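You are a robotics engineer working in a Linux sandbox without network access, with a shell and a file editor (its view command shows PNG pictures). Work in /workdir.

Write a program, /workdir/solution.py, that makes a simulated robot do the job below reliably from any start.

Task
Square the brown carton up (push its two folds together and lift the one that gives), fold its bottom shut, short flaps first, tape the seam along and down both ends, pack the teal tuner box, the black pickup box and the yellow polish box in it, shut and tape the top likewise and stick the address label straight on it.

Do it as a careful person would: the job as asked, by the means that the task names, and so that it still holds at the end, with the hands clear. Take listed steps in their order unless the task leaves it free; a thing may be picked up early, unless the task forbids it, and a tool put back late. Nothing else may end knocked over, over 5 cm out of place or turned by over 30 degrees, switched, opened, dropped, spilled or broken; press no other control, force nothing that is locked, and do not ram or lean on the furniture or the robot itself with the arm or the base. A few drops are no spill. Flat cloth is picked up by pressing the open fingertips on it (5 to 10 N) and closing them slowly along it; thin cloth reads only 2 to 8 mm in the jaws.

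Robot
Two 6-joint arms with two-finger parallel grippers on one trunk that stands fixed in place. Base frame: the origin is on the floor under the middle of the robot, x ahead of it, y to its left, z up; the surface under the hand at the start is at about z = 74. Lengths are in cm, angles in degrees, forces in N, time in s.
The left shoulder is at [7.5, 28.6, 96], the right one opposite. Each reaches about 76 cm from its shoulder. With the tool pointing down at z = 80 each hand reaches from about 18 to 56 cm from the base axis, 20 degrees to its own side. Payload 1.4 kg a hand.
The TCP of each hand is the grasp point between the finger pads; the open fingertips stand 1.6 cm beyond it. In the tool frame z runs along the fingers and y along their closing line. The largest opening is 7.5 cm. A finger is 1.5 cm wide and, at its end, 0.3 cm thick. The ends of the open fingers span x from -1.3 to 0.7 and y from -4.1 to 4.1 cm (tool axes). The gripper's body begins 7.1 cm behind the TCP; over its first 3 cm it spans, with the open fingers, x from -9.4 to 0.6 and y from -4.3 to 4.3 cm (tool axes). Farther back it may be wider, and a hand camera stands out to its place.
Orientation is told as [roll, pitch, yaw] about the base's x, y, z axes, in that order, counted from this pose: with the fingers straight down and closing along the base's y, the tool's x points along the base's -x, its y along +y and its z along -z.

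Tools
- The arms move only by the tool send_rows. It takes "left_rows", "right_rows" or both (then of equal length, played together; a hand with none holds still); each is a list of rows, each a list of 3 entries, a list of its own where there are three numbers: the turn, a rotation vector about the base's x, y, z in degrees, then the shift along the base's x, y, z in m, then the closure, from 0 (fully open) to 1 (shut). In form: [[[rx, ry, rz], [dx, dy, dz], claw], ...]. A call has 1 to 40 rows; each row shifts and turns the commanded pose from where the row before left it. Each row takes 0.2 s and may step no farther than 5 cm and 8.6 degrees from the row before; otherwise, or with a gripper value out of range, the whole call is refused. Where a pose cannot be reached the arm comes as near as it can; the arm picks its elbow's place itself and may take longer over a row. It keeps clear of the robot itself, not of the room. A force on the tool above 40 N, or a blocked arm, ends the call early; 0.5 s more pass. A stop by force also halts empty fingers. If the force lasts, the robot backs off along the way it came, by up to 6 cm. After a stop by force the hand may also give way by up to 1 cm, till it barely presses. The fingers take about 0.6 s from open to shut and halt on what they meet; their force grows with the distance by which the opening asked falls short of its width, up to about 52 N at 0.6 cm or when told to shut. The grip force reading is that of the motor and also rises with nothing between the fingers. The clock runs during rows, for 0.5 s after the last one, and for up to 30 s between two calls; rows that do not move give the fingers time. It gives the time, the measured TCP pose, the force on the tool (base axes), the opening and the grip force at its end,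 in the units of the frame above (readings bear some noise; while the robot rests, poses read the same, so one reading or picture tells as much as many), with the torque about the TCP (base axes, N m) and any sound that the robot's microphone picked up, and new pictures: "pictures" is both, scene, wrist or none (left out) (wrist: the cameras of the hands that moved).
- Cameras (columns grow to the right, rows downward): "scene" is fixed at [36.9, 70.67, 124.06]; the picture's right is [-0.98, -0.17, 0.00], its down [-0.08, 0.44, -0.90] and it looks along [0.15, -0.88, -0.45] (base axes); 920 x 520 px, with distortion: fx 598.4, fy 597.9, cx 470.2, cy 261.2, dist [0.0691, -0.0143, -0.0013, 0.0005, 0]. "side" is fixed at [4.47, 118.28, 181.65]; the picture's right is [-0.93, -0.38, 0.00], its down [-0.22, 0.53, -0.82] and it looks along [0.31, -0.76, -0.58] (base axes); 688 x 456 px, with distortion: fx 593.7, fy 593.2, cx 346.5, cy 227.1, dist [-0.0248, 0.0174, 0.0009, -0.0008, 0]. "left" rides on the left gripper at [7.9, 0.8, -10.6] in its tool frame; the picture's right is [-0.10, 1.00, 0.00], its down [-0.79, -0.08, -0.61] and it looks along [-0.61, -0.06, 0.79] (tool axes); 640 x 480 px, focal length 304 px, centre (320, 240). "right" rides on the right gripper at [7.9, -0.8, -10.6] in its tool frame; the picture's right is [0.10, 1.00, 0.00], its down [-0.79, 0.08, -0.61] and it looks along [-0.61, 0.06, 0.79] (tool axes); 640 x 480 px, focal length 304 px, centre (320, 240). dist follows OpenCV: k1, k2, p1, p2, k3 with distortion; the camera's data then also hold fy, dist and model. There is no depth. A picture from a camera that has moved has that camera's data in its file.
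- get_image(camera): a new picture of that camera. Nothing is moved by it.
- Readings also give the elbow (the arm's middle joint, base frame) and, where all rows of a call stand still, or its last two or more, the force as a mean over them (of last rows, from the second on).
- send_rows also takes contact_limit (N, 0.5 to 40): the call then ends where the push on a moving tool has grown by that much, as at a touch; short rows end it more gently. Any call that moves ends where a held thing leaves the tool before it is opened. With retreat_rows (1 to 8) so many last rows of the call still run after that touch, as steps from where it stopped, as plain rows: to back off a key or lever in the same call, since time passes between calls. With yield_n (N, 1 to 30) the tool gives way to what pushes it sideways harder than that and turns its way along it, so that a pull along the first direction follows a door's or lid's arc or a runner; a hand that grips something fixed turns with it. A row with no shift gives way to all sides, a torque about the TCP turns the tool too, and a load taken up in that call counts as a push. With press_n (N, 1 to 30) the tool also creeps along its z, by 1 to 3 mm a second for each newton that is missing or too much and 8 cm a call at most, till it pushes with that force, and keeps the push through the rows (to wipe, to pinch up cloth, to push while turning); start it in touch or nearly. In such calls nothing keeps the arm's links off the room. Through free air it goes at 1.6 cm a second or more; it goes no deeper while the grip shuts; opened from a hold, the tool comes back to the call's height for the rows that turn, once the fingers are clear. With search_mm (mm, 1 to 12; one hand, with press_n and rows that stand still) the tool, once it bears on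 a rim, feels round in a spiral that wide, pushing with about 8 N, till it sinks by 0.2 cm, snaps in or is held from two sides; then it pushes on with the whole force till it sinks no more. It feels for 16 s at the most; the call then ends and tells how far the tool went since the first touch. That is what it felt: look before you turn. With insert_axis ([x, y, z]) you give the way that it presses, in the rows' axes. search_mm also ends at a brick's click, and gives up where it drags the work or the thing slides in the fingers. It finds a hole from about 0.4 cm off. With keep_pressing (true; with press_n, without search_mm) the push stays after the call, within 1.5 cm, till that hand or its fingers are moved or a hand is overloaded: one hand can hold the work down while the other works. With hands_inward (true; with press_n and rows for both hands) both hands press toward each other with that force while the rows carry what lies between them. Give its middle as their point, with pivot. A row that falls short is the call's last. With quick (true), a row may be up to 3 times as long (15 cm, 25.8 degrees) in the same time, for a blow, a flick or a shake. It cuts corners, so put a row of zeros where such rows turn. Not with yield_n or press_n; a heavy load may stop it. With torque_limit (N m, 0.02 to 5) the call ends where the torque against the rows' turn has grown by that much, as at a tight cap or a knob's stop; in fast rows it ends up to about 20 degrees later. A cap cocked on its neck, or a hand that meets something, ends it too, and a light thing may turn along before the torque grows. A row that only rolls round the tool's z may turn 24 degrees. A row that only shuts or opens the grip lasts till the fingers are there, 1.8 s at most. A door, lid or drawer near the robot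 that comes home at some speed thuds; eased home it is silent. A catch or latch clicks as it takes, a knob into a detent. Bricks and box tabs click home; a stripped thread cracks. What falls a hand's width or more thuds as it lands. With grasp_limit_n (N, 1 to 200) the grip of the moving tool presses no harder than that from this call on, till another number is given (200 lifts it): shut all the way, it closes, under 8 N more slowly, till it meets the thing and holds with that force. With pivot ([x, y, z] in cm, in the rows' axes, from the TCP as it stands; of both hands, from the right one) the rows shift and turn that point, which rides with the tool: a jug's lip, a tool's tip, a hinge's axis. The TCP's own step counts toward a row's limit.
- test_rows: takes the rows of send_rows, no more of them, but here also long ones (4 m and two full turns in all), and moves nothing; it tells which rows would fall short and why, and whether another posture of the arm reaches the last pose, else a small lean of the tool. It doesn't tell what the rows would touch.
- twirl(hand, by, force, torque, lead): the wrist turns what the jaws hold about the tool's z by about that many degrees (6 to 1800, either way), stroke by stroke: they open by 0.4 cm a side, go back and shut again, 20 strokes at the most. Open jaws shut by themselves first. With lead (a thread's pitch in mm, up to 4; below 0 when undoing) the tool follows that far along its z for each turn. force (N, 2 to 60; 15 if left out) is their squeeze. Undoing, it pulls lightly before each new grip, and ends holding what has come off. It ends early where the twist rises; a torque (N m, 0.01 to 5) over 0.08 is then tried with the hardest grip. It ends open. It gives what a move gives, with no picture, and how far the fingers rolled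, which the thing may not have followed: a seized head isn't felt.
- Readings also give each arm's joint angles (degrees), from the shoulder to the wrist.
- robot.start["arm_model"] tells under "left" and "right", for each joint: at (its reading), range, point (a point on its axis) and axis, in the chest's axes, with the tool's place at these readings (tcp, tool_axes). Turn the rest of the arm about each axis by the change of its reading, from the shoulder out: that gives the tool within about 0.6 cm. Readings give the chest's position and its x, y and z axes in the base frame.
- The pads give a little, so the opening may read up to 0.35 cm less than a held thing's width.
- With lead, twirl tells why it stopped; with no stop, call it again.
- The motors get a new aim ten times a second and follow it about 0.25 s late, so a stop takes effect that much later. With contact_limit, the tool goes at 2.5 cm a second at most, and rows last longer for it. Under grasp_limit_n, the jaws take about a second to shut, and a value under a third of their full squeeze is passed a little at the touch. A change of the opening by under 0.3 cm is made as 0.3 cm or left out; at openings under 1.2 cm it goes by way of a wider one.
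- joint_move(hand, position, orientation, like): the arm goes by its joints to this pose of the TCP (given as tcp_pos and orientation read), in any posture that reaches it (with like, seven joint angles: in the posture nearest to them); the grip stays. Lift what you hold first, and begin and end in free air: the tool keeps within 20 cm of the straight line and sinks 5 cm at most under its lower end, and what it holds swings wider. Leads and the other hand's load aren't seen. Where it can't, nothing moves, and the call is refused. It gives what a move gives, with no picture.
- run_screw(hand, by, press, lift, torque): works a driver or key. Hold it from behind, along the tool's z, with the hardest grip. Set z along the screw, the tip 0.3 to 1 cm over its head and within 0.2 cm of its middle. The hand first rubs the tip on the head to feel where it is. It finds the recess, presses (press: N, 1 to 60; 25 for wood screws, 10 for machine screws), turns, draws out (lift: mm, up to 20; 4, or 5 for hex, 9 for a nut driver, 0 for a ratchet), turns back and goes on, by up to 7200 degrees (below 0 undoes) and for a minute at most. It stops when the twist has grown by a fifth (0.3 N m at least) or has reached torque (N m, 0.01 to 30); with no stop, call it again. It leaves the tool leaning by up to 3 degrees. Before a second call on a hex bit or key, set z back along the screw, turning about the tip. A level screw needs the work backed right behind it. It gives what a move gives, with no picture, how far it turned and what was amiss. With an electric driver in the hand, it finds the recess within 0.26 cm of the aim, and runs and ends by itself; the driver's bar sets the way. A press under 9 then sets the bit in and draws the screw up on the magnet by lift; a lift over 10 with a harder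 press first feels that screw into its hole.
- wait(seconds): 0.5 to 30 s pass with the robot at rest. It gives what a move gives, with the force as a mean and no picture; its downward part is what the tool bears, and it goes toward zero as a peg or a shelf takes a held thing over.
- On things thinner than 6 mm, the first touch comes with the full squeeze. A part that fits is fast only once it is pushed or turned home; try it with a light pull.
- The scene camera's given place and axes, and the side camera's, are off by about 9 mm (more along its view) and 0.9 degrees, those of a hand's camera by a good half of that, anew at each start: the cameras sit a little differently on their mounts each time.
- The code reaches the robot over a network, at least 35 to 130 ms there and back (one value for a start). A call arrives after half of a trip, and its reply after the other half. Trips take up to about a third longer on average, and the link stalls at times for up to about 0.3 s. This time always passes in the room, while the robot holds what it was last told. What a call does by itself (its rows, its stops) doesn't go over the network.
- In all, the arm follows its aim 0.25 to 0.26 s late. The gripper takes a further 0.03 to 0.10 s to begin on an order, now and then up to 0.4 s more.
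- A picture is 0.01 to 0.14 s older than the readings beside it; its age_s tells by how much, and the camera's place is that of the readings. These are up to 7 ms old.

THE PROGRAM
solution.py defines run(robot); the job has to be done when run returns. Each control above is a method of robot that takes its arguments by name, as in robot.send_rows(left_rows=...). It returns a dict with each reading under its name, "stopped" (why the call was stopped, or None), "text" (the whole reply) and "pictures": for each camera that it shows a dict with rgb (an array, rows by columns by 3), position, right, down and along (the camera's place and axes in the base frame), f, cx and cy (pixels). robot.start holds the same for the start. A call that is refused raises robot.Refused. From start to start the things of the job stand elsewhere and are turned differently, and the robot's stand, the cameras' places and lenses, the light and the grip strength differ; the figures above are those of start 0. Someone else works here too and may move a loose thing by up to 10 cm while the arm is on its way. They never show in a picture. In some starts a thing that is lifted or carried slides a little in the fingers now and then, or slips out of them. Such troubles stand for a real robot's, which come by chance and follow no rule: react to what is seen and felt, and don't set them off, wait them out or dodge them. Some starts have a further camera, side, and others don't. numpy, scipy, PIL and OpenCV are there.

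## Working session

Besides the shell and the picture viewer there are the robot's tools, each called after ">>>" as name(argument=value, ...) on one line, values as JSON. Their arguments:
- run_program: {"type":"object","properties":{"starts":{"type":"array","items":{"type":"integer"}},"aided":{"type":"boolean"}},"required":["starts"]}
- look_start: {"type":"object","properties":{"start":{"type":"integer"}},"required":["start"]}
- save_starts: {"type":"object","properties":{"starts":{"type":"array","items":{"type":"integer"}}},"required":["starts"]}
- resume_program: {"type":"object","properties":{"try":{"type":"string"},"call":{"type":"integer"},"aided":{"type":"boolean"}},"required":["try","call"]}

Start 0 reads:
t: 0.0
left_tcp_pos: [26.34, 7.0, 100.68]
left_orientation: [-0.5, 0.1, -0.3]
left_force: [0.6, -0.3, -0.1]
left_wrist_torque: [0.0, 0.02, -0.02]
left_finger_gap: 7.5
left_gripper_force: 0.0
left_joint angles: [42.7, 14.7, 0.0, 81.9, 83.2, 89.6, 42.5]
left_elbow: [12.41, 24.09, 121.51]
right_tcp_pos: [30.74, -24.84, 100.88]
right_orientation: [0.3, -0.3, 0.2]
right_force: [-0.5, 0.4, -0.5]
right_wrist_torque: [-0.03, -0.02, -0.03]
right_finger_gap: 7.5
right_gripper_force: 0.0
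right_joint angles: [9.9, 5.2, 0.0, 92.5, 81.9, 89.7, 9.7]
right_elbow: [10.3, -29.2, 122.29]
chest position: [-0.0, 0.0, 95.99]
chest axes: [[1.0, 0.0, 0.0], [0.0, 1.0, 0.0], [0.0, 0.0, 1.0]]
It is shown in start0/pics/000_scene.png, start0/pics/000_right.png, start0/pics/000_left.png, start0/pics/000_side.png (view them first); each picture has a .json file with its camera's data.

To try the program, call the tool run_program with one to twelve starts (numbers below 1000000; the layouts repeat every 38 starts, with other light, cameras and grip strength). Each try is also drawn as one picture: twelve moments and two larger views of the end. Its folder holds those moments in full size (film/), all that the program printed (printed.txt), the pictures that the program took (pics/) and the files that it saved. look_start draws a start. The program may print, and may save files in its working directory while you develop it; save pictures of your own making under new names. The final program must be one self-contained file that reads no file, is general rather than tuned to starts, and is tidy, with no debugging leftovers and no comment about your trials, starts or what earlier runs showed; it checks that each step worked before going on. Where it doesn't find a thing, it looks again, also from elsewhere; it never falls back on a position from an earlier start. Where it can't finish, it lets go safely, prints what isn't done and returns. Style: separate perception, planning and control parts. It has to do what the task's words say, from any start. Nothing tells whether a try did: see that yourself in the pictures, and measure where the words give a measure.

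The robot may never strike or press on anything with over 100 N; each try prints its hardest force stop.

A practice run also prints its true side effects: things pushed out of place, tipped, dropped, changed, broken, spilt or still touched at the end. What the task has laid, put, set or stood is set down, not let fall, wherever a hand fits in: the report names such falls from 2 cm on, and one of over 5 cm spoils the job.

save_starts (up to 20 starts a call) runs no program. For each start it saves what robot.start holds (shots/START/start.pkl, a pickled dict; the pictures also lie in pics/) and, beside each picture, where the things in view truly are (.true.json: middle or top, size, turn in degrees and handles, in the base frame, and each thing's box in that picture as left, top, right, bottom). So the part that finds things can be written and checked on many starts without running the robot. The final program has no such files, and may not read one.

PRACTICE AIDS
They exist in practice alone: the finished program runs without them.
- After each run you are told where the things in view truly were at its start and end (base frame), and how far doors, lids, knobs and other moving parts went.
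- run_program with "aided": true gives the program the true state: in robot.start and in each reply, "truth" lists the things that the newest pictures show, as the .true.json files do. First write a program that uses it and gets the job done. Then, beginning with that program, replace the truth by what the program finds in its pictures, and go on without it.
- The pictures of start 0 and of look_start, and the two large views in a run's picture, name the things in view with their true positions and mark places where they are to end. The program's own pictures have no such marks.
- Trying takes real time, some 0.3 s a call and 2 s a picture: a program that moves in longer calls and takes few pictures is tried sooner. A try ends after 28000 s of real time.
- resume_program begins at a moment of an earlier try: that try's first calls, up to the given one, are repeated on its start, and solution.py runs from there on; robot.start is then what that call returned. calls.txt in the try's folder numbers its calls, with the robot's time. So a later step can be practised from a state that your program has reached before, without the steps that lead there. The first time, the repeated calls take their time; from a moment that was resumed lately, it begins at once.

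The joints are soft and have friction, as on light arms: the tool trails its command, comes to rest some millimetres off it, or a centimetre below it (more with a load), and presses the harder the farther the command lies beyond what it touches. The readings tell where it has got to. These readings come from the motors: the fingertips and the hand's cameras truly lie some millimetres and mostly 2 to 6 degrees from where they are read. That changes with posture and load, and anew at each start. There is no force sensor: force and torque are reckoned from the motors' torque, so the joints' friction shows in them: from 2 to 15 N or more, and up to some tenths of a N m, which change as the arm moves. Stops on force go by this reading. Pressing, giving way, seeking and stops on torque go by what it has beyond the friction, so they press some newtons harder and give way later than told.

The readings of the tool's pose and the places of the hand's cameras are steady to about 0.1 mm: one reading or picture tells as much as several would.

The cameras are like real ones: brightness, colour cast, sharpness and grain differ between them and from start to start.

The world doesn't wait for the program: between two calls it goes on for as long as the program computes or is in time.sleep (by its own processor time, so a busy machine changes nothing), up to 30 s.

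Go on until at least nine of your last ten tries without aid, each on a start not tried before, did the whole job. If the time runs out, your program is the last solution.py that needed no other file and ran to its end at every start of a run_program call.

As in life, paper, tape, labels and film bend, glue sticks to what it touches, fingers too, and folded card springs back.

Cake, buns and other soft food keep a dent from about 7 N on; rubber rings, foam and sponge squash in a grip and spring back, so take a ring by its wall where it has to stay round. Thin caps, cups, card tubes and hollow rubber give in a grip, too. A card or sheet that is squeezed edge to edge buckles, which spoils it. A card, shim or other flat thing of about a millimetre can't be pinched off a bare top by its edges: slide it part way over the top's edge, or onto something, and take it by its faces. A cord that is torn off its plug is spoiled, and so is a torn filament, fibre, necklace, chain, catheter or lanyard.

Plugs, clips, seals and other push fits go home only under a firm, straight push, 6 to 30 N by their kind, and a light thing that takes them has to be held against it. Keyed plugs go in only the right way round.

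```bash
cd /workdir; ls -laR . | head -50; cat start0/pics/*.json; nproc; free -g; python3 -c "import cv2, numpy, scipy; print(cv2.__version__, numpy.__version__, scipy.__version__)"; pip list 2>/dev/null
```

```text
.:
total 16
drwxr-xr-x  4 agent agent 4096 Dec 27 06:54 .
drwxr-xr-x 22 root  root  4096 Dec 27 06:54 ..
drwxr-xr-x  2 agent agent 4096 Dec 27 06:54 pics
drwxr-xr-x  3 agent agent 4096 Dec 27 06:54 start0

./pics:
total 8
drwxr-xr-x 2 agent agent 4096 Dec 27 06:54 .
drwxr-xr-x 4 agent agent 4096 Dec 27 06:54 ..

./start0:
total 12
drwxr-xr-x 3 agent agent 4096 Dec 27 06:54 .
drwxr-xr-x 4 agent agent 4096 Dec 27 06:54 ..
drwxr-xr-x 2 agent agent 4096 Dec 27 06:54 pics

./start0/pics:
total 1980
drwxr-xr-x 2 agent agent   4096 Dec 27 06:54 .
drwxr-xr-x 3 agent agent   4096 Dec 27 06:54 ..
-rw-r--r-- 1 agent agent    195 Jan  1  1970 000_left.json
-rw-r--r-- 1 agent agent 469679 Jan  1  1970 000_left.png
-rw-r--r-- 1 agent agent    196 Jan  1  1970 000_right.json
-rw-r--r-- 1 agent agent 382463 Jan  1  1970 000_right.png
-rw-r--r-- 1 agent agent    271 Jan  1  1970 000_scene.json
-rw-r--r-- 1 agent agent 737228 Jan  1  1970 000_scene.png
-rw-r--r-- 1 agent agent    275 Jan  1  1970 000_side.json
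-rw-r--r-- 1 agent agent 407475 Jan  1  1970 000_side.png
{"position": [18.47, 7.77, 111.35], "right": [0.1024, 0.9947, -0.008], "down": [0.7893, -0.0764, 0.6092], "along": [0.6054, -0.0687, -0.793], "f": 303.5, "cx": 320.0, "cy": 240.0, "age_s": 0.029}{"position": [22.8, -25.67, 111.44], "right": [-0.1004, 0.9949, 0.0067], "down": [0.7849, 0.0751, 0.6151], "along": [0.6115, 0.0669, -0.7884], "f": 303.5, "cx": 320.0, "cy": 240.0, "age_s": 0.031}{"position": [36.9, 70.67, 124.06], "right": [-0.985, -0.1725, 0.0], "down": [-0.077, 0.4394, -0.895], "along": [0.1544, -0.8816, -0.446], "f": 598.4, "cx": 470.2, "cy": 261.2, "fy": 597.9, "dist": [0.0691, -0.0143, -0.0013, 0.0005, 0], "model": "radial", "age_s": 0.115}{"position": [4.47, 118.28, 181.65], "right": [-0.925, -0.3799, 0.0], "down": [-0.2194, 0.5344, -0.8163], "along": [0.3101, -0.7551, -0.5777], "f": 593.7, "cx": 346.5, "cy": 227.1, "fy": 593.2, "dist": [-0.0248, 0.0174, 0.0009, -0.0008, 0], "model": "radial", "age_s": 0.118}2
               total        used        free      shared  buff/cache   available
Mem:               3           0           3           0           0           3
Swap:              0           0           0
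4.12.0 2.3.5 1.16.1
```

View /workdir/start0/pics/000_scene.png

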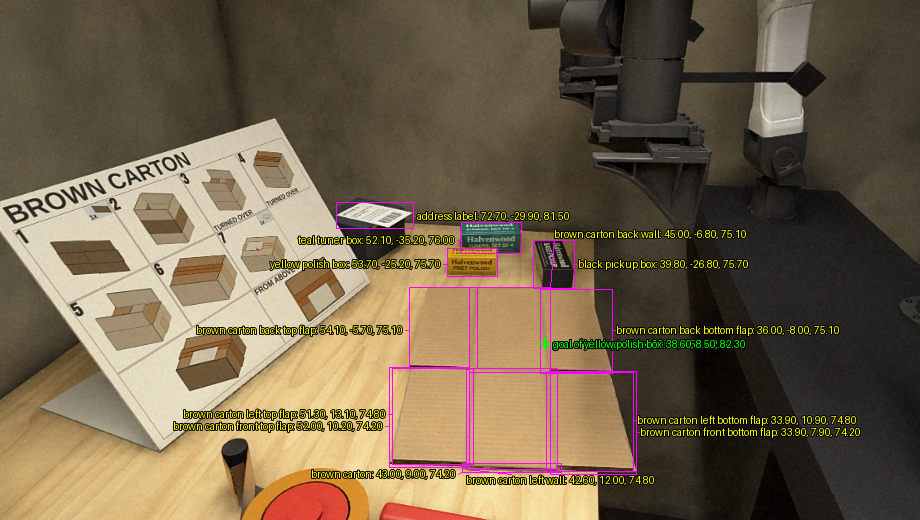

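View /workdir/start0/pics/000_side.png

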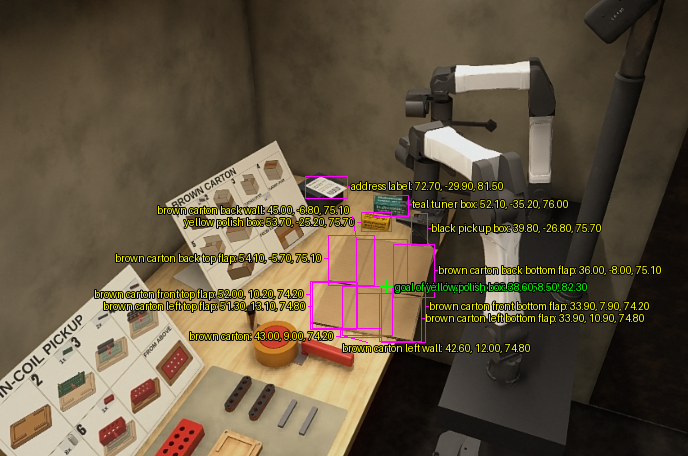

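View /workdir/start0/pics/000_left.png

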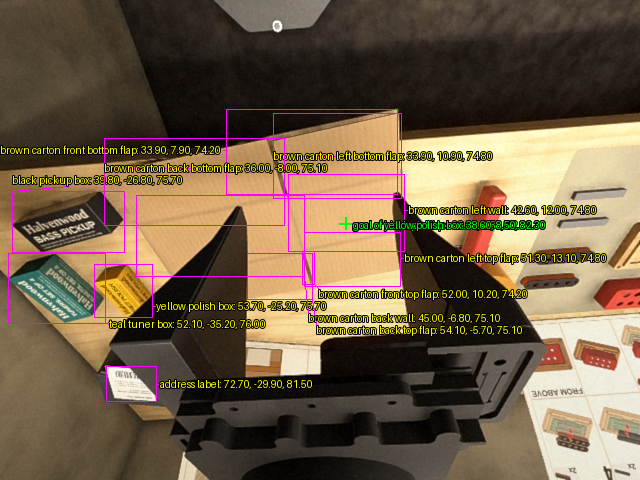

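View /workdir/start0/pics/000_right.png

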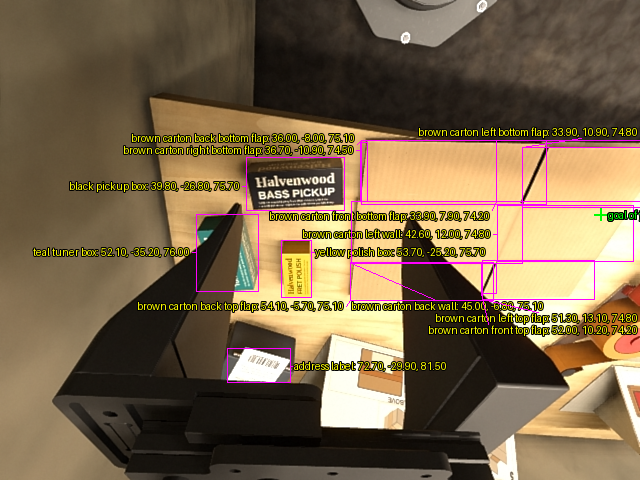

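>>> save_starts(starts=[0,1,2,3,4,5,6,7,8,9,10,11,12,13,14,15,16,17,18,19])

```text
shots/0: start.pkl, pics/000_scene.true.json, pics/000_right.true.json, pics/000_left.true.json, pics/000_side.true.json
shots/1: start.pkl, pics/000_scene.true.json, pics/000_right.true.json, pics/000_left.true.json, pics/000_side.true.json
shots/2: start.pkl, pics/000_scene.true.json, pics/000_right.true.json, pics/000_left.true.json, pics/000_side.true.json
shots/3: start.pkl, pics/000_scene.true.json, pics/000_right.true.json, pics/000_left.true.json, pics/000_side.true.json
shots/4: start.pkl, pics/000_scene.true.json, pics/000_right.true.json, pics/000_left.true.json, pics/000_side.true.json
shots/5: start.pkl, pics/000_scene.true.json, pics/000_right.true.json, pics/000_left.true.json, pics/000_side.true.json
shots/6: start.pkl, pics/000_scene.true.json, pics/000_right.true.json, pics/000_left.true.json, pics/000_side.true.json
shots/7: start.pkl, pics/000_scene.true.json, pics/000_right.true.json, pics/000_left.true.json, pics/000_side.true.json
shots/8: start.pkl, pics/000_scene.true.json, pics/000_right.true.json, pics/000_left.true.json, pics/000_side.true.json
shots/9: start.pkl, pics/000_scene.true.json, pics/000_right.true.json, pics/000_left.true.json, pics/000_side.true.json
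shots/10: start.pkl, pics/000_scene.true.json, pics/000_right.true.json, pics/000_left.true.json, pics/000_side.true.json
shots/11: start.pkl, pics/000_scene.true.json, pics/000_right.true.json, pics/000_left.true.json, pics/000_side.true.json
shots/12: start.pkl, pics/000_scene.true.json, pics/000_right.true.json, pics/000_left.true.json, pics/000_side.true.json
shots/13: start.pkl, pics/000_scene.true.json, pics/000_right.true.json, pics/000_left.true.json, pics/000_side.true.json
shots/14: start.pkl, pics/000_scene.true.json, pics/000_right.true.json, pics/000_left.true.json, pics/000_side.true.json
shots/15: start.pkl, pics/000_scene.true.json, pics/000_right.true.json, pics/000_left.true.json, pics/000_side.true.json
shots/16: start.pkl, pics/000_scene.true.json, pics/000_right.true.json, pics/000_left.true.json, pics/000_side.true.json
shots/17: start.pkl, pics/000_scene.true.json, pics/000_right.true.json, pics/000_left.true.json, pics/000_side.true.json
shots/18: start.pkl, pics/000_scene.true.json, pics/000_right.true.json, pics/000_left.true.json, pics/000_side.true.json
shots/19: start.pkl, pics/000_scene.true.json, pics/000_right.true.json, pics/000_left.true.json, pics/000_side.true.json
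```

```bash
cd /workdir; ls -R shots | head -40; cat shots/0/pics/*scene.true.json
```

```text
shots:
0
1
10
11
12
13
14
15
16
17
18
19
2
3
4
5
6
7
8
9

shots/0:
pics
start.pkl

shots/0/pics:
000_left.json
000_left.png
000_left.true.json
000_right.json
000_right.png
000_right.true.json
000_scene.json
000_scene.png
000_scene.true.json
000_side.json
000_side.png
000_side.true.json

{"time_s": 0.0, "things": [{"name": "brown carton", "centre": [43.0, 9.0, 74.2], "size": [22.0, 10.1, 0.4], "yaw": -83.0, "tilt": 0, "foot_top_z": [74.0, 74.3], "box": [462, 463, 561, 472]}, {"name": "teal tuner box", "centre": [52.1, -35.2, 76.0], "size": [11.0, 5.5, 4.0], "yaw": -167.0, "tilt": 0, "foot_top_z": [74.0, 78.0], "box": [461, 222, 521, 253]}, {"name": "brown carton inside", "top": [38.6, 8.5, 82.3], "size": [20.8, 14.8], "yaw": -83.0}, {"name": "black pickup box", "centre": [39.8, -26.8, 75.7], "size": [11.5, 5.0, 3.5], "yaw": 102.0, "tilt": 0, "foot_top_z": [74.0, 77.5], "box": [533, 240, 574, 288]}, {"name": "yellow polish box", "centre": [53.7, -25.2, 75.7], "size": [8.5, 4.0, 3.5], "yaw": -172.0, "tilt": 0, "foot_top_z": [74.0, 77.5], "box": [447, 248, 497, 276]}, {"name": "address label", "centre": [72.7, -29.9, 81.5], "size": [7.6, 11.4, 0.0], "yaw": -108.0, "tilt": 0, "foot_top_z": [81.4, 81.6], "box": [336, 202, 413, 228]}, {"name": "brown carton left bottom flap", "centre": [33.9, 10.9, 74.8], "handles": [[31.0, 7.9, 74.9]], "moves": "turns", "axis": [0.13, -0.99, 0.03], "pivot": [38.0, 11.4, 74.8], "now": 0.0, "shut_open": [90.0, 0.0], "box": [546, 372, 633, 471]}, {"name": "brown carton front bottom flap", "centre": [33.9, 7.9, 74.2], "handles": [[30.3, 11.0, 74.2]], "moves": "turns", "axis": [-0.13, 0.99, 0.0], "pivot": [38.0, 8.4, 74.2], "now": 0.0, "shut_open": [90.0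, 0.0], "box": [550, 371, 636, 474]}, {"name": "brown carton left wall", "centre": [42.6, 12.0, 74.8], "moves": "turns", "axis": [-0.99, -0.13, 0.0], "pivot": [43.6, 4.1, 74.9], "now": 2.0, "shut_open": [90.0, 0.0], "box": [466, 368, 557, 469]}, {"name": "brown carton right bottom flap", "centre": [36.7, -10.9, 74.5], "handles": [[33.2, -8.8, 74.4]], "moves": "turns", "axis": [-0.13, 0.99, -0.03], "pivot": [40.8, -10.4, 74.5], "now": -0.0, "shut_open": [90.0, 0.0]}, {"name": "brown carton back bottom flap", "centre": [36.0, -8.0, 75.1], "handles": [[33.2, -11.9, 75.1]], "moves": "turns", "axis": [0.13, -0.99, 0.0], "pivot": [40.0, -7.5, 75.1], "now": 0.0, "shut_open": [90.0, 0.0], "box": [540, 289, 612, 373]}, {"name": "brown carton back wall", "centre": [45.0, -6.8, 75.1], "moves": "turns", "axis": [-0.99, -0.13, 0.0], "pivot": [46.4, -17.7, 74.9], "now": 178.0, "shut_open": [90.0, 0.0], "box": [469, 287, 550, 372]}, {"name": "brown carton left top flap", "centre": [51.3, 13.1, 74.8], "handles": [[54.5, 13.5, 74.8]], "moves": "turns", "axis": [-0.13, 0.99, -0.03], "pivot": [47.2, 12.6, 74.8], "now": 0.0, "shut_open": [90.0, 0.0], "box": [392, 368, 473, 464]}, {"name": "brown carton front top flap", "centre": [52.0, 10.2, 74.2], "handles": [[55.2, 10.6, 74.2]], "moves": "turns", "axis": [0.13, -0.99, 0.0], "pivot": [48.0, 9.7, 74.2], "now": 0.0, "shut_open": [90.0, 0.0], "box": [389, 367, 469, 467]}, {"name": "brown carton back top flap", "centre": [54.1, -5.7, 75.1], "handles": [[57.3, -5.2, 75.1]], "moves": "turns", "axis": [-0.13, 0.99, 0.0], "pivot": [50.0, -6.2, 75.1], "now": 0.0, "shut_open": [90.0, 0.0], "box": [409, 287, 477, 368]}]}
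```

>>> save_starts(starts=[20,21,22,23,24,25,26,27,28,29,30,31,32,33,34,35,36,37])

```text
shots/20: start.pkl, pics/000_scene.true.json, pics/000_right.true.json, pics/000_left.true.json, pics/000_side.true.json
shots/21: start.pkl, pics/000_scene.true.json, pics/000_right.true.json, pics/000_left.true.json, pics/000_side.true.json
shots/22: start.pkl, pics/000_scene.true.json, pics/000_right.true.json, pics/000_left.true.json, pics/000_side.true.json
shots/23: start.pkl, pics/000_scene.true.json, pics/000_right.true.json, pics/000_left.true.json, pics/000_side.true.json
shots/24: start.pkl, pics/000_scene.true.json, pics/000_right.true.json, pics/000_left.true.json, pics/000_side.true.json
shots/25: start.pkl, pics/000_scene.true.json, pics/000_right.true.json, pics/000_left.true.json, pics/000_side.true.json
shots/26: start.pkl, pics/000_scene.true.json, pics/000_right.true.json, pics/000_left.true.json, pics/000_side.true.json
shots/27: start.pkl, pics/000_scene.true.json, pics/000_right.true.json, pics/000_left.true.json, pics/000_side.true.json
shots/28: start.pkl, pics/000_scene.true.json, pics/000_right.true.json, pics/000_left.true.json, pics/000_side.true.json
shots/29: start.pkl, pics/000_scene.true.json, pics/000_right.true.json, pics/000_left.true.json, pics/000_side.true.json
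shots/30: start.pkl, pics/000_scene.true.json, pics/000_right.true.json, pics/000_left.true.json, pics/000_side.true.json
shots/31: start.pkl, pics/000_scene.true.json, pics/000_right.true.json, pics/000_left.true.json, pics/000_side.true.json
shots/32: start.pkl, pics/000_scene.true.json, pics/000_right.true.json, pics/000_left.true.json, pics/000_side.true.json
shots/33: start.pkl, pics/000_scene.true.json, pics/000_right.true.json, pics/000_left.true.json, pics/000_side.true.json
shots/34: start.pkl, pics/000_scene.true.json, pics/000_right.true.json, pics/000_left.true.json, pics/000_side.true.json
shots/35: start.pkl, pics/000_scene.true.json, pics/000_right.true.json, pics/000_left.true.json, pics/000_side.true.json
shots/36: start.pkl, pics/000_scene.true.json, pics/000_right.true.json, pics/000_left.true.json, pics/000_side.true.json
shots/37: start.pkl, pics/000_scene.true.json, pics/000_right.true.json, pics/000_left.true.json, pics/000_side.true.json
```

```bash
cd /workdir; python3 -c "
import pickle, json
s=pickle.load(open('shots/0/start.pkl','rb'))
for k,v in s.items():
    if k=='pictures':
        for c,p in v.items(): print(c,{a:(b.shape if a=='rgb' else b) for a,b in p.items()})
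    else: print(k,':',v)
for c in ['left','right','side']:
    t=json.load(open(f'shots/0/pics/000_{c}.true.json'))
    print(c)
    for th in t['things']:
        if 'carton' not in th['name']: print('  ',th)
"
```

```text
stopped : None
text : t: 0.0
left_tcp_pos: [26.34, 7.0, 100.68]
left_orientation: [-0.5, 0.1, -0.3]
left_force: [0.6, -0.3, -0.1]
left_wrist_torque: [0.0, 0.02, -0.02]
left_finger_gap: 7.5
left_gripper_force: 0.0
left_joint angles: [42.7, 14.7, 0.0, 81.9, 83.2, 89.6, 42.5]
left_elbow: [12.41, 24.09, 121.51]
right_tcp_pos: [30.74, -24.84, 100.88]
right_orientation: [0.3, -0.3, 0.2]
right_force: [-0.5, 0.4, -0.5]
right_wrist_torque: [-0.03, -0.02, -0.03]
right_finger_gap: 7.5
right_gripper_force: 0.0
right_joint angles: [9.9, 5.2, 0.0, 92.5, 81.9, 89.7, 9.7]
right_elbow: [10.3, -29.2, 122.29]
chest position: [-0.0, 0.0, 95.99]
chest axes: [[1.0, 0.0, 0.0], [0.0, 1.0, 0.0], [0.0, 0.0, 1.0]]
t : 0.0
left_tcp_pos : [26.34, 7.0, 100.68]
left_orientation : [-0.5, 0.1, -0.3]
left_force : [0.6, -0.3, -0.1]
left_wrist_torque : [0.0, 0.02, -0.02]
left_finger_gap : 7.5
left_gripper_force : 0.0
left_joint angles : [42.7, 14.7, 0.0, 81.9, 83.2, 89.6, 42.5]
left_elbow : [12.41, 24.09, 121.51]
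right_tcp_pos : [30.74, -24.84, 100.88]
right_orientation : [0.3, -0.3, 0.2]
right_force : [-0.5, 0.4, -0.5]
right_wrist_torque : [-0.03, -0.02, -0.03]
right_finger_gap : 7.5
right_gripper_force : 0.0
right_joint angles : [9.9, 5.2, 0.0, 92.5, 81.9, 89.7, 9.7]
right_elbow : [10.3, -29.2, 122.29]
chest position : [-0.0, 0.0, 95.99]
chest axes : [[1.0, 0.0, 0.0], [0.0, 1.0, 0.0], [0.0, 0.0, 1.0]]
scene {'position': array([ 36.9 ,  70.67, 124.06]), 'right': array([-0.985 , -0.1725,  0.    ]), 'down': array([-0.077 ,  0.4394, -0.895 ]), 'along': array([ 0.1544, -0.8816, -0.446 ]), 'f': 598.4, 'cx': 470.2, 'cy': 261.2, 'fy': 597.9, 'dist': array([ 0.0691, -0.0143, -0.0013,  0.0005,  0.    ]), 'model': 'radial', 'age_s': 0.115, 'rgb': (520, 920, 3)}
right {'position': array([ 22.8 , -25.67, 111.44]), 'right': array([-0.1004,  0.9949,  0.0067]), 'down': array([0.7849, 0.0751, 0.6151]), 'along': array([ 0.6115,  0.0669, -0.7884]), 'f': 303.5, 'cx': 320.0, 'cy': 240.0, 'age_s': 0.031, 'rgb': (480, 640, 3)}
left {'position': array([ 18.47,   7.77, 111.35]), 'right': array([ 0.1024,  0.9947, -0.008 ]), 'down': array([ 0.7893, -0.0764,  0.6092]), 'along': array([ 0.6054, -0.0687, -0.793 ]), 'f': 303.5, 'cx': 320.0, 'cy': 240.0, 'age_s': 0.029, 'rgb': (480, 640, 3)}
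side {'position': array([  4.47, 118.28, 181.65]), 'right': array([-0.925 , -0.3799,  0.    ]), 'down': array([-0.2194,  0.5344, -0.8163]), 'along': array([ 0.3101, -0.7551, -0.5777]), 'f': 593.7, 'cx': 346.5, 'cy': 227.1, 'fy': 593.2, 'dist': array([-0.0248,  0.0174,  0.0009, -0.0008,  0.    ]), 'model': 'radial', 'age_s': 0.118, 'rgb': (456, 688, 3)}
arm_model : {'left': {'at': [42.73, 14.68, 0.0, 81.91, 83.2, 89.56, 42.47], 'range': [[-148.0, 173.0], [-88.0, 118.0], [0.0, 0.0], [2.0, 175.0], [-88.0, 88.0], [2.0, 178.0], [-118.0, 118.0]], 'point': [[6.0, 30.0, -4.09], [7.47, 28.64, 0.0], [7.47, 28.64, 0.0], [12.38, 24.1, 25.54], [30.76, 7.12, 28.69], [33.69, 4.42, 21.3], [30.78, 7.07, 17.76]], 'axis': [[0.0, 0.0, -1.0], [0.6786, 0.7345, 0.0], [0.0, 0.0, 0.0], [0.6786, 0.7345, 0.0], [0.6786, 0.7345, 0.0], [0.7345, -0.6786, 0.0037], [0.0025, 0.0082, 1.0]], 'slides': [False, False, False, False, False, False, False], 'tcp': [26.34, 6.99, 4.67], 'tool_axes': [[-1.0, 0.0047, 0.0025], [0.0047, 1.0, -0.0082], [-0.0025, -0.0082, -1.0]]}, 'right': {'at': [9.92, 5.2, 0.0, 92.53, 81.92, 89.71, 9.73], 'range': [[-148.0, 173.0], [-88.0, 118.0], [0.0, 0.0], [2.0, 175.0], [-88.0, 88.0], [2.0, 178.0], [-118.0, 118.0]], 'point': [[6.0, -30.0, -4.09], [7.97, -29.65, 0.0], [7.97, -29.65, 0.0], [10.33, -29.24, 26.29], [35.04, -24.92, 28.94], [38.97, -24.23, 21.56], [35.1, -24.89, 18.01]], 'axis': [[0.0, 0.0, 1.0], [-0.1723, 0.985, 0.0], [0.0, 0.0, 0.0], [-0.1723, 0.985, 0.0], [-0.1723, 0.985, 0.0], [-0.985, -0.1723, -0.0059], [0.005, 0.0059, -1.0]], 'slides': [False, False, False, False, False, False, False], 'tcp': [30.76, -24.83, 4.89], 'tool_axes': [[-1.0, -0.0034, -0.005], [-0.0035, 1.0, 0.0059], [0.005, 0.0059, -1.0]]}}
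left
   {'name': 'teal tuner box', 'centre': [52.1, -35.2, 76.0], 'size': [11.0, 5.5, 4.0], 'yaw': -167.0, 'tilt': 0, 'foot_top_z': [74.0, 78.0], 'box': [8, 253, 105, 323]}
   {'name': 'black pickup box', 'centre': [39.8, -26.8, 75.7], 'size': [11.5, 5.0, 3.5], 'yaw': 102.0, 'tilt': 0, 'foot_top_z': [74.0, 77.5], 'box': [12, 191, 124, 252]}
   {'name': 'yellow polish box', 'centre': [53.7, -25.2, 75.7], 'size': [8.5, 4.0, 3.5], 'yaw': -172.0, 'tilt': 0, 'foot_top_z': [74.0, 77.5], 'box': [94, 264, 152, 317]}
   {'name': 'address label', 'centre': [72.7, -29.9, 81.5], 'size': [7.6, 11.4, 0.0], 'yaw': -108.0, 'tilt': 0, 'foot_top_z': [81.4, 81.6], 'box': [106, 366, 156, 401]}
right
   {'name': 'teal tuner box', 'centre': [52.1, -35.2, 76.0], 'size': [11.0, 5.5, 4.0], 'yaw': -167.0, 'tilt': 0, 'foot_top_z': [74.0, 78.0], 'box': [196, 214, 258, 291]}
   {'name': 'black pickup box', 'centre': [39.8, -26.8, 75.7], 'size': [11.5, 5.0, 3.5], 'yaw': 102.0, 'tilt': 0, 'foot_top_z': [74.0, 77.5], 'box': [246, 157, 344, 210]}
   {'name': 'yellow polish box', 'centre': [53.7, -25.2, 75.7], 'size': [8.5, 4.0, 3.5], 'yaw': -172.0, 'tilt': 0, 'foot_top_z': [74.0, 77.5], 'box': [281, 240, 311, 297]}
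   {'name': 'address label', 'centre': [72.7, -29.9, 81.5], 'size': [7.6, 11.4, 0.0], 'yaw': -108.0, 'tilt': 0, 'foot_top_z': [81.4, 81.6], 'box': [227, 348, 290, 382]}
side
   {'name': 'teal tuner box', 'centre': [52.1, -35.2, 76.0], 'size': [11.0, 5.5, 4.0], 'yaw': -167.0, 'tilt': 0, 'foot_top_z': [74.0, 78.0], 'box': [373, 195, 408, 216]}
   {'name': 'black pickup box', 'centre': [39.8, -26.8, 75.7], 'size': [11.5, 5.0, 3.5], 'yaw': 102.0, 'tilt': 0, 'foot_top_z': [74.0, 77.5], 'box': [411, 213, 427, 245]}
   {'name': 'yellow polish box', 'centre': [53.7, -25.2, 75.7], 'size': [8.5, 4.0, 3.5], 'yaw': -172.0, 'tilt': 0, 'foot_top_z': [74.0, 77.5], 'box': [361, 212, 391, 231]}
   {'name': 'address label', 'centre': [72.7, -29.9, 81.5], 'size': [7.6, 11.4, 0.0], 'yaw': -108.0, 'tilt': 0, 'foot_top_z': [81.4, 81.6], 'box': [305, 176, 347, 198]}
```

View /workdir/shots/0/pics/000_scene.png

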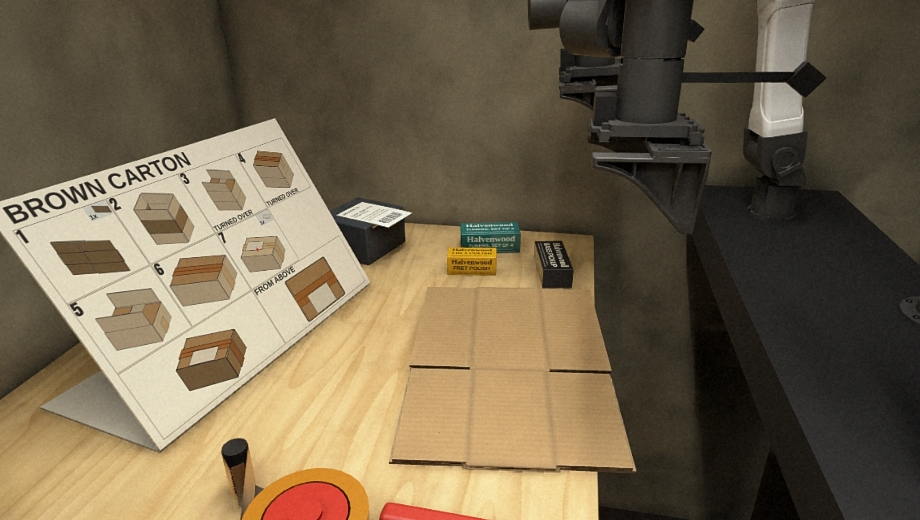

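View /workdir/shots/0/pics/000_side.png

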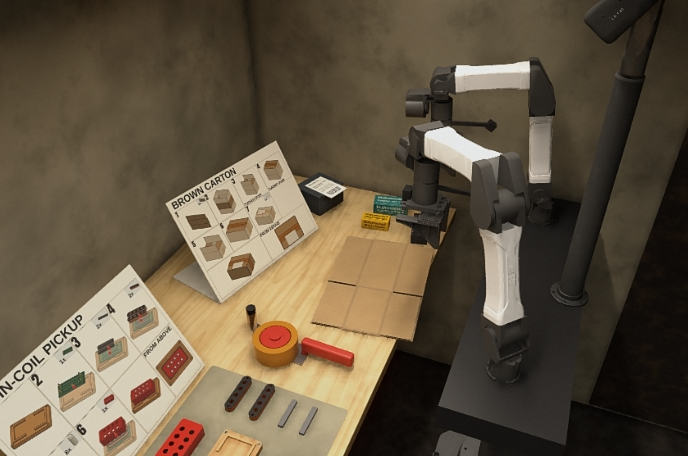

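```bash
cd /workdir; cat > tools_summary.py <<'E'
import pickle, json, glob
import numpy as np
for i in range(38):
    s=pickle.load(open(f'shots/{i}/start.pkl','rb'))
    th={}
    for f in glob.glob(f'shots/{i}/pics/*.true.json'):
        for t in json.load(open(f))['things']: th[t['name']]=t
    def d(n):
        t=th.get(n)
        if not t: return 'none'
        return f"{t['centre']} {t['yaw']}"
    print(i,list(s['pictures'].keys())[-1], 'L',s['left_tcp_pos'],'R',s['right_tcp_pos'],'chest',s['chest position'],'scene',s['pictures']['scene']['position'])
    print('    carton',d('brown carton'),th['brown carton']['size'],'| teal',d('teal tuner box'),'| black',d('black pickup box'),'| yellow',d('yellow polish box'),'| label',d('address label'))
    oth=[n for n in th if 'carton' not in n and n not in('teal tuner box','black pickup box','yellow polish box','address label')]
    if oth: print('   other',oth)
E
python3 tools_summary.py
python3 - <<'E'
from PIL import Image
import os
for cam,sz in (('side',(516,342)),('scene',(552,312))):
  for part in range(3):
    ims=[i for i in range(part*12,part*12+12)]
    W,H=sz
    M=Image.new('RGB',(W*3,H*4))
    for k,i in enumerate(ims):
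        p=f'/workdir/shots/{i}/pics/000_{cam}.png'
        if os.path.exists(p): M.paste(Image.open(p).resize(sz),((k%3)*W,(k//3)*H))
    M.save(f'/workdir/pics/m_{cam}{part}.png')
E
```

```text
0 side L [26.34, 7.0, 100.68] R [30.74, -24.84, 100.88] chest [-0.0, 0.0, 95.99] scene [ 36.9   70.67 124.06]
    carton [43.0, 9.0, 74.2] -83.0 [22.0, 10.1, 0.4] | teal [52.1, -35.2, 76.0] -167.0 | black [39.8, -26.8, 75.7] 102.0 | yellow [53.7, -25.2, 75.7] -172.0 | label [72.7, -29.9, 81.5] -108.0
1 side L [27.41, 0.32, 95.56] R [26.59, -29.15, 98.63] chest [0.01, 0.0, 96.0] scene [ 68.05  57.   127.72]
    carton [39.7, -1.7, 74.2] -67.0 [22.0, 10.1, 0.4] | teal [42.8, -36.3, 76.0] -71.0 | black [30.3, -32.9, 75.7] -91.0 | yellow [30.7, -45.0, 75.7] 21.0 | label [54.8, -39.2, 81.5] -70.0
   other ['red tape gun']
2 side L [22.45, 27.63, 80.57] R [28.92, -16.6, 102.21] chest [-0.0, -0.01, 96.01] scene [ 10.78 -11.92 212.63]
    carton [44.7, 11.1, 74.2] -72.0 [22.0, 10.1, 0.4] | teal [53.8, -23.6, 76.0] 1.0 | black [32.4, -31.9, 75.7] 95.0 | yellow [50.9, -33.5, 75.7] 101.0 | label [69.5, -28.2, 81.5] -77.0
   other ['grey bar magnet', 'wound coil', 'red tape gun']
3 side L [26.71, 5.55, 95.59] R [29.07, -16.39, 99.1] chest [-0.02, 0.0, 96.01] scene [ 34.43 105.38 135.82]
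    carton [54.1, 8.7, 74.2] -106.0 [22.0, 10.1, 0.4] | teal [48.1, -24.9, 76.0] -80.0 | black [39.2, -25.2, 75.7] -81.0 | yellow [40.2, -35.7, 75.7] -173.0 | label [59.9, -34.5, 81.5] -70.0
   other ['label feeder']
4 side L [27.23, 1.25, 98.25] R [37.58, -30.13, 95.57] chest [0.01, 0.01, 95.99] scene [5.0000e-02 1.0254e+02 1.2623e+02]
    carton [52.5, 2.0, 74.2] -107.0 [22.0, 10.1, 0.4] | teal [44.4, -28.5, 76.0] 5.0 | black [34.1, -28.5, 75.7] -87.0 | yellow [50.8, -39.8, 75.7] -103.0 | label [63.6, -35.1, 81.5] -68.0
   other ['label feeder']
5 side L [27.14, 3.83, 95.57] R [32.16, -22.95, 95.56] chest [0.01, -0.0, 96.0] scene [ -1.61  93.03 132.67]
    carton [39.5, 6.4, 74.2] -96.0 [22.0, 10.1, 0.4] | teal [51.8, -32.3, 76.0] 102.0 | black [36.3, -28.4, 75.7] -53.0 | yellow [36.8, -40.1, 75.7] -12.0 | label [61.2, -36.8, 81.5] -90.0
6 side L [27.19, 3.76, 95.56] R [31.49, -23.91, 95.59] chest [-0.01, 0.01, 96.01] scene [ 55.18   0.82 178.53]
    carton [45.8, 9.6, 74.2] -83.0 [22.0, 10.1, 0.4] | teal [44.3, -23.6, 76.0] -79.0 | black [35.3, -26.2, 75.7] 91.0 | yellow [56.2, -25.9, 75.7] 113.0 | label [69.1, -29.3, 81.5] -78.0
   other ['red tape gun']
7 side L [27.41, 0.53, 95.57] R [34.0, -27.91, 95.57] chest [0.02, 0.02, 96.01] scene [ 16.99  54.32 125.83]
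    carton [46.5, 0.5, 74.2] -90.0 [22.0, 10.1, 0.4] | teal [48.5, -44.8, 76.0] -158.0 | black [34.5, -37.0, 75.7] -90.0 | yellow [51.9, -32.3, 75.7] 82.0 | label [63.5, -38.0, 81.5] -90.0
   other ['red tape gun']
8 side L [27.43, -0.16, 95.59] R [26.55, -37.84, 95.56] chest [-0.0, 0.01, 96.01] scene [ 23.53  94.5  142.34]
    carton [49.7, -3.9, 74.2] -108.0 [22.0, 10.1, 0.4] | teal [37.9, -33.4, 76.0] -3.0 | black [27.1, -44.4, 75.7] 103.0 | yellow [38.7, -45.1, 75.7] 85.0 | label [58.9, -41.1, 81.5] -77.0
   other ['red tape gun']
9 side L [27.41, 1.27, 95.55] R [25.7, -34.63, 95.52] chest [0.01, -0.0, 96.01] scene [ 11.69 -41.97 172.84]Traceback (most recent call last):
  File "/workdir/tools_summary.py", line 13, in <module>
    print('    carton',d('brown carton'),th['brown carton']['size'],'| teal',d('teal tuner box'),'| black',d('black pickup box'),'| yellow',d('yellow polish box'),'| label',d('address label'))
                                         ~~^^^^^^^^^^^^^^^^
KeyError: 'brown carton'
```

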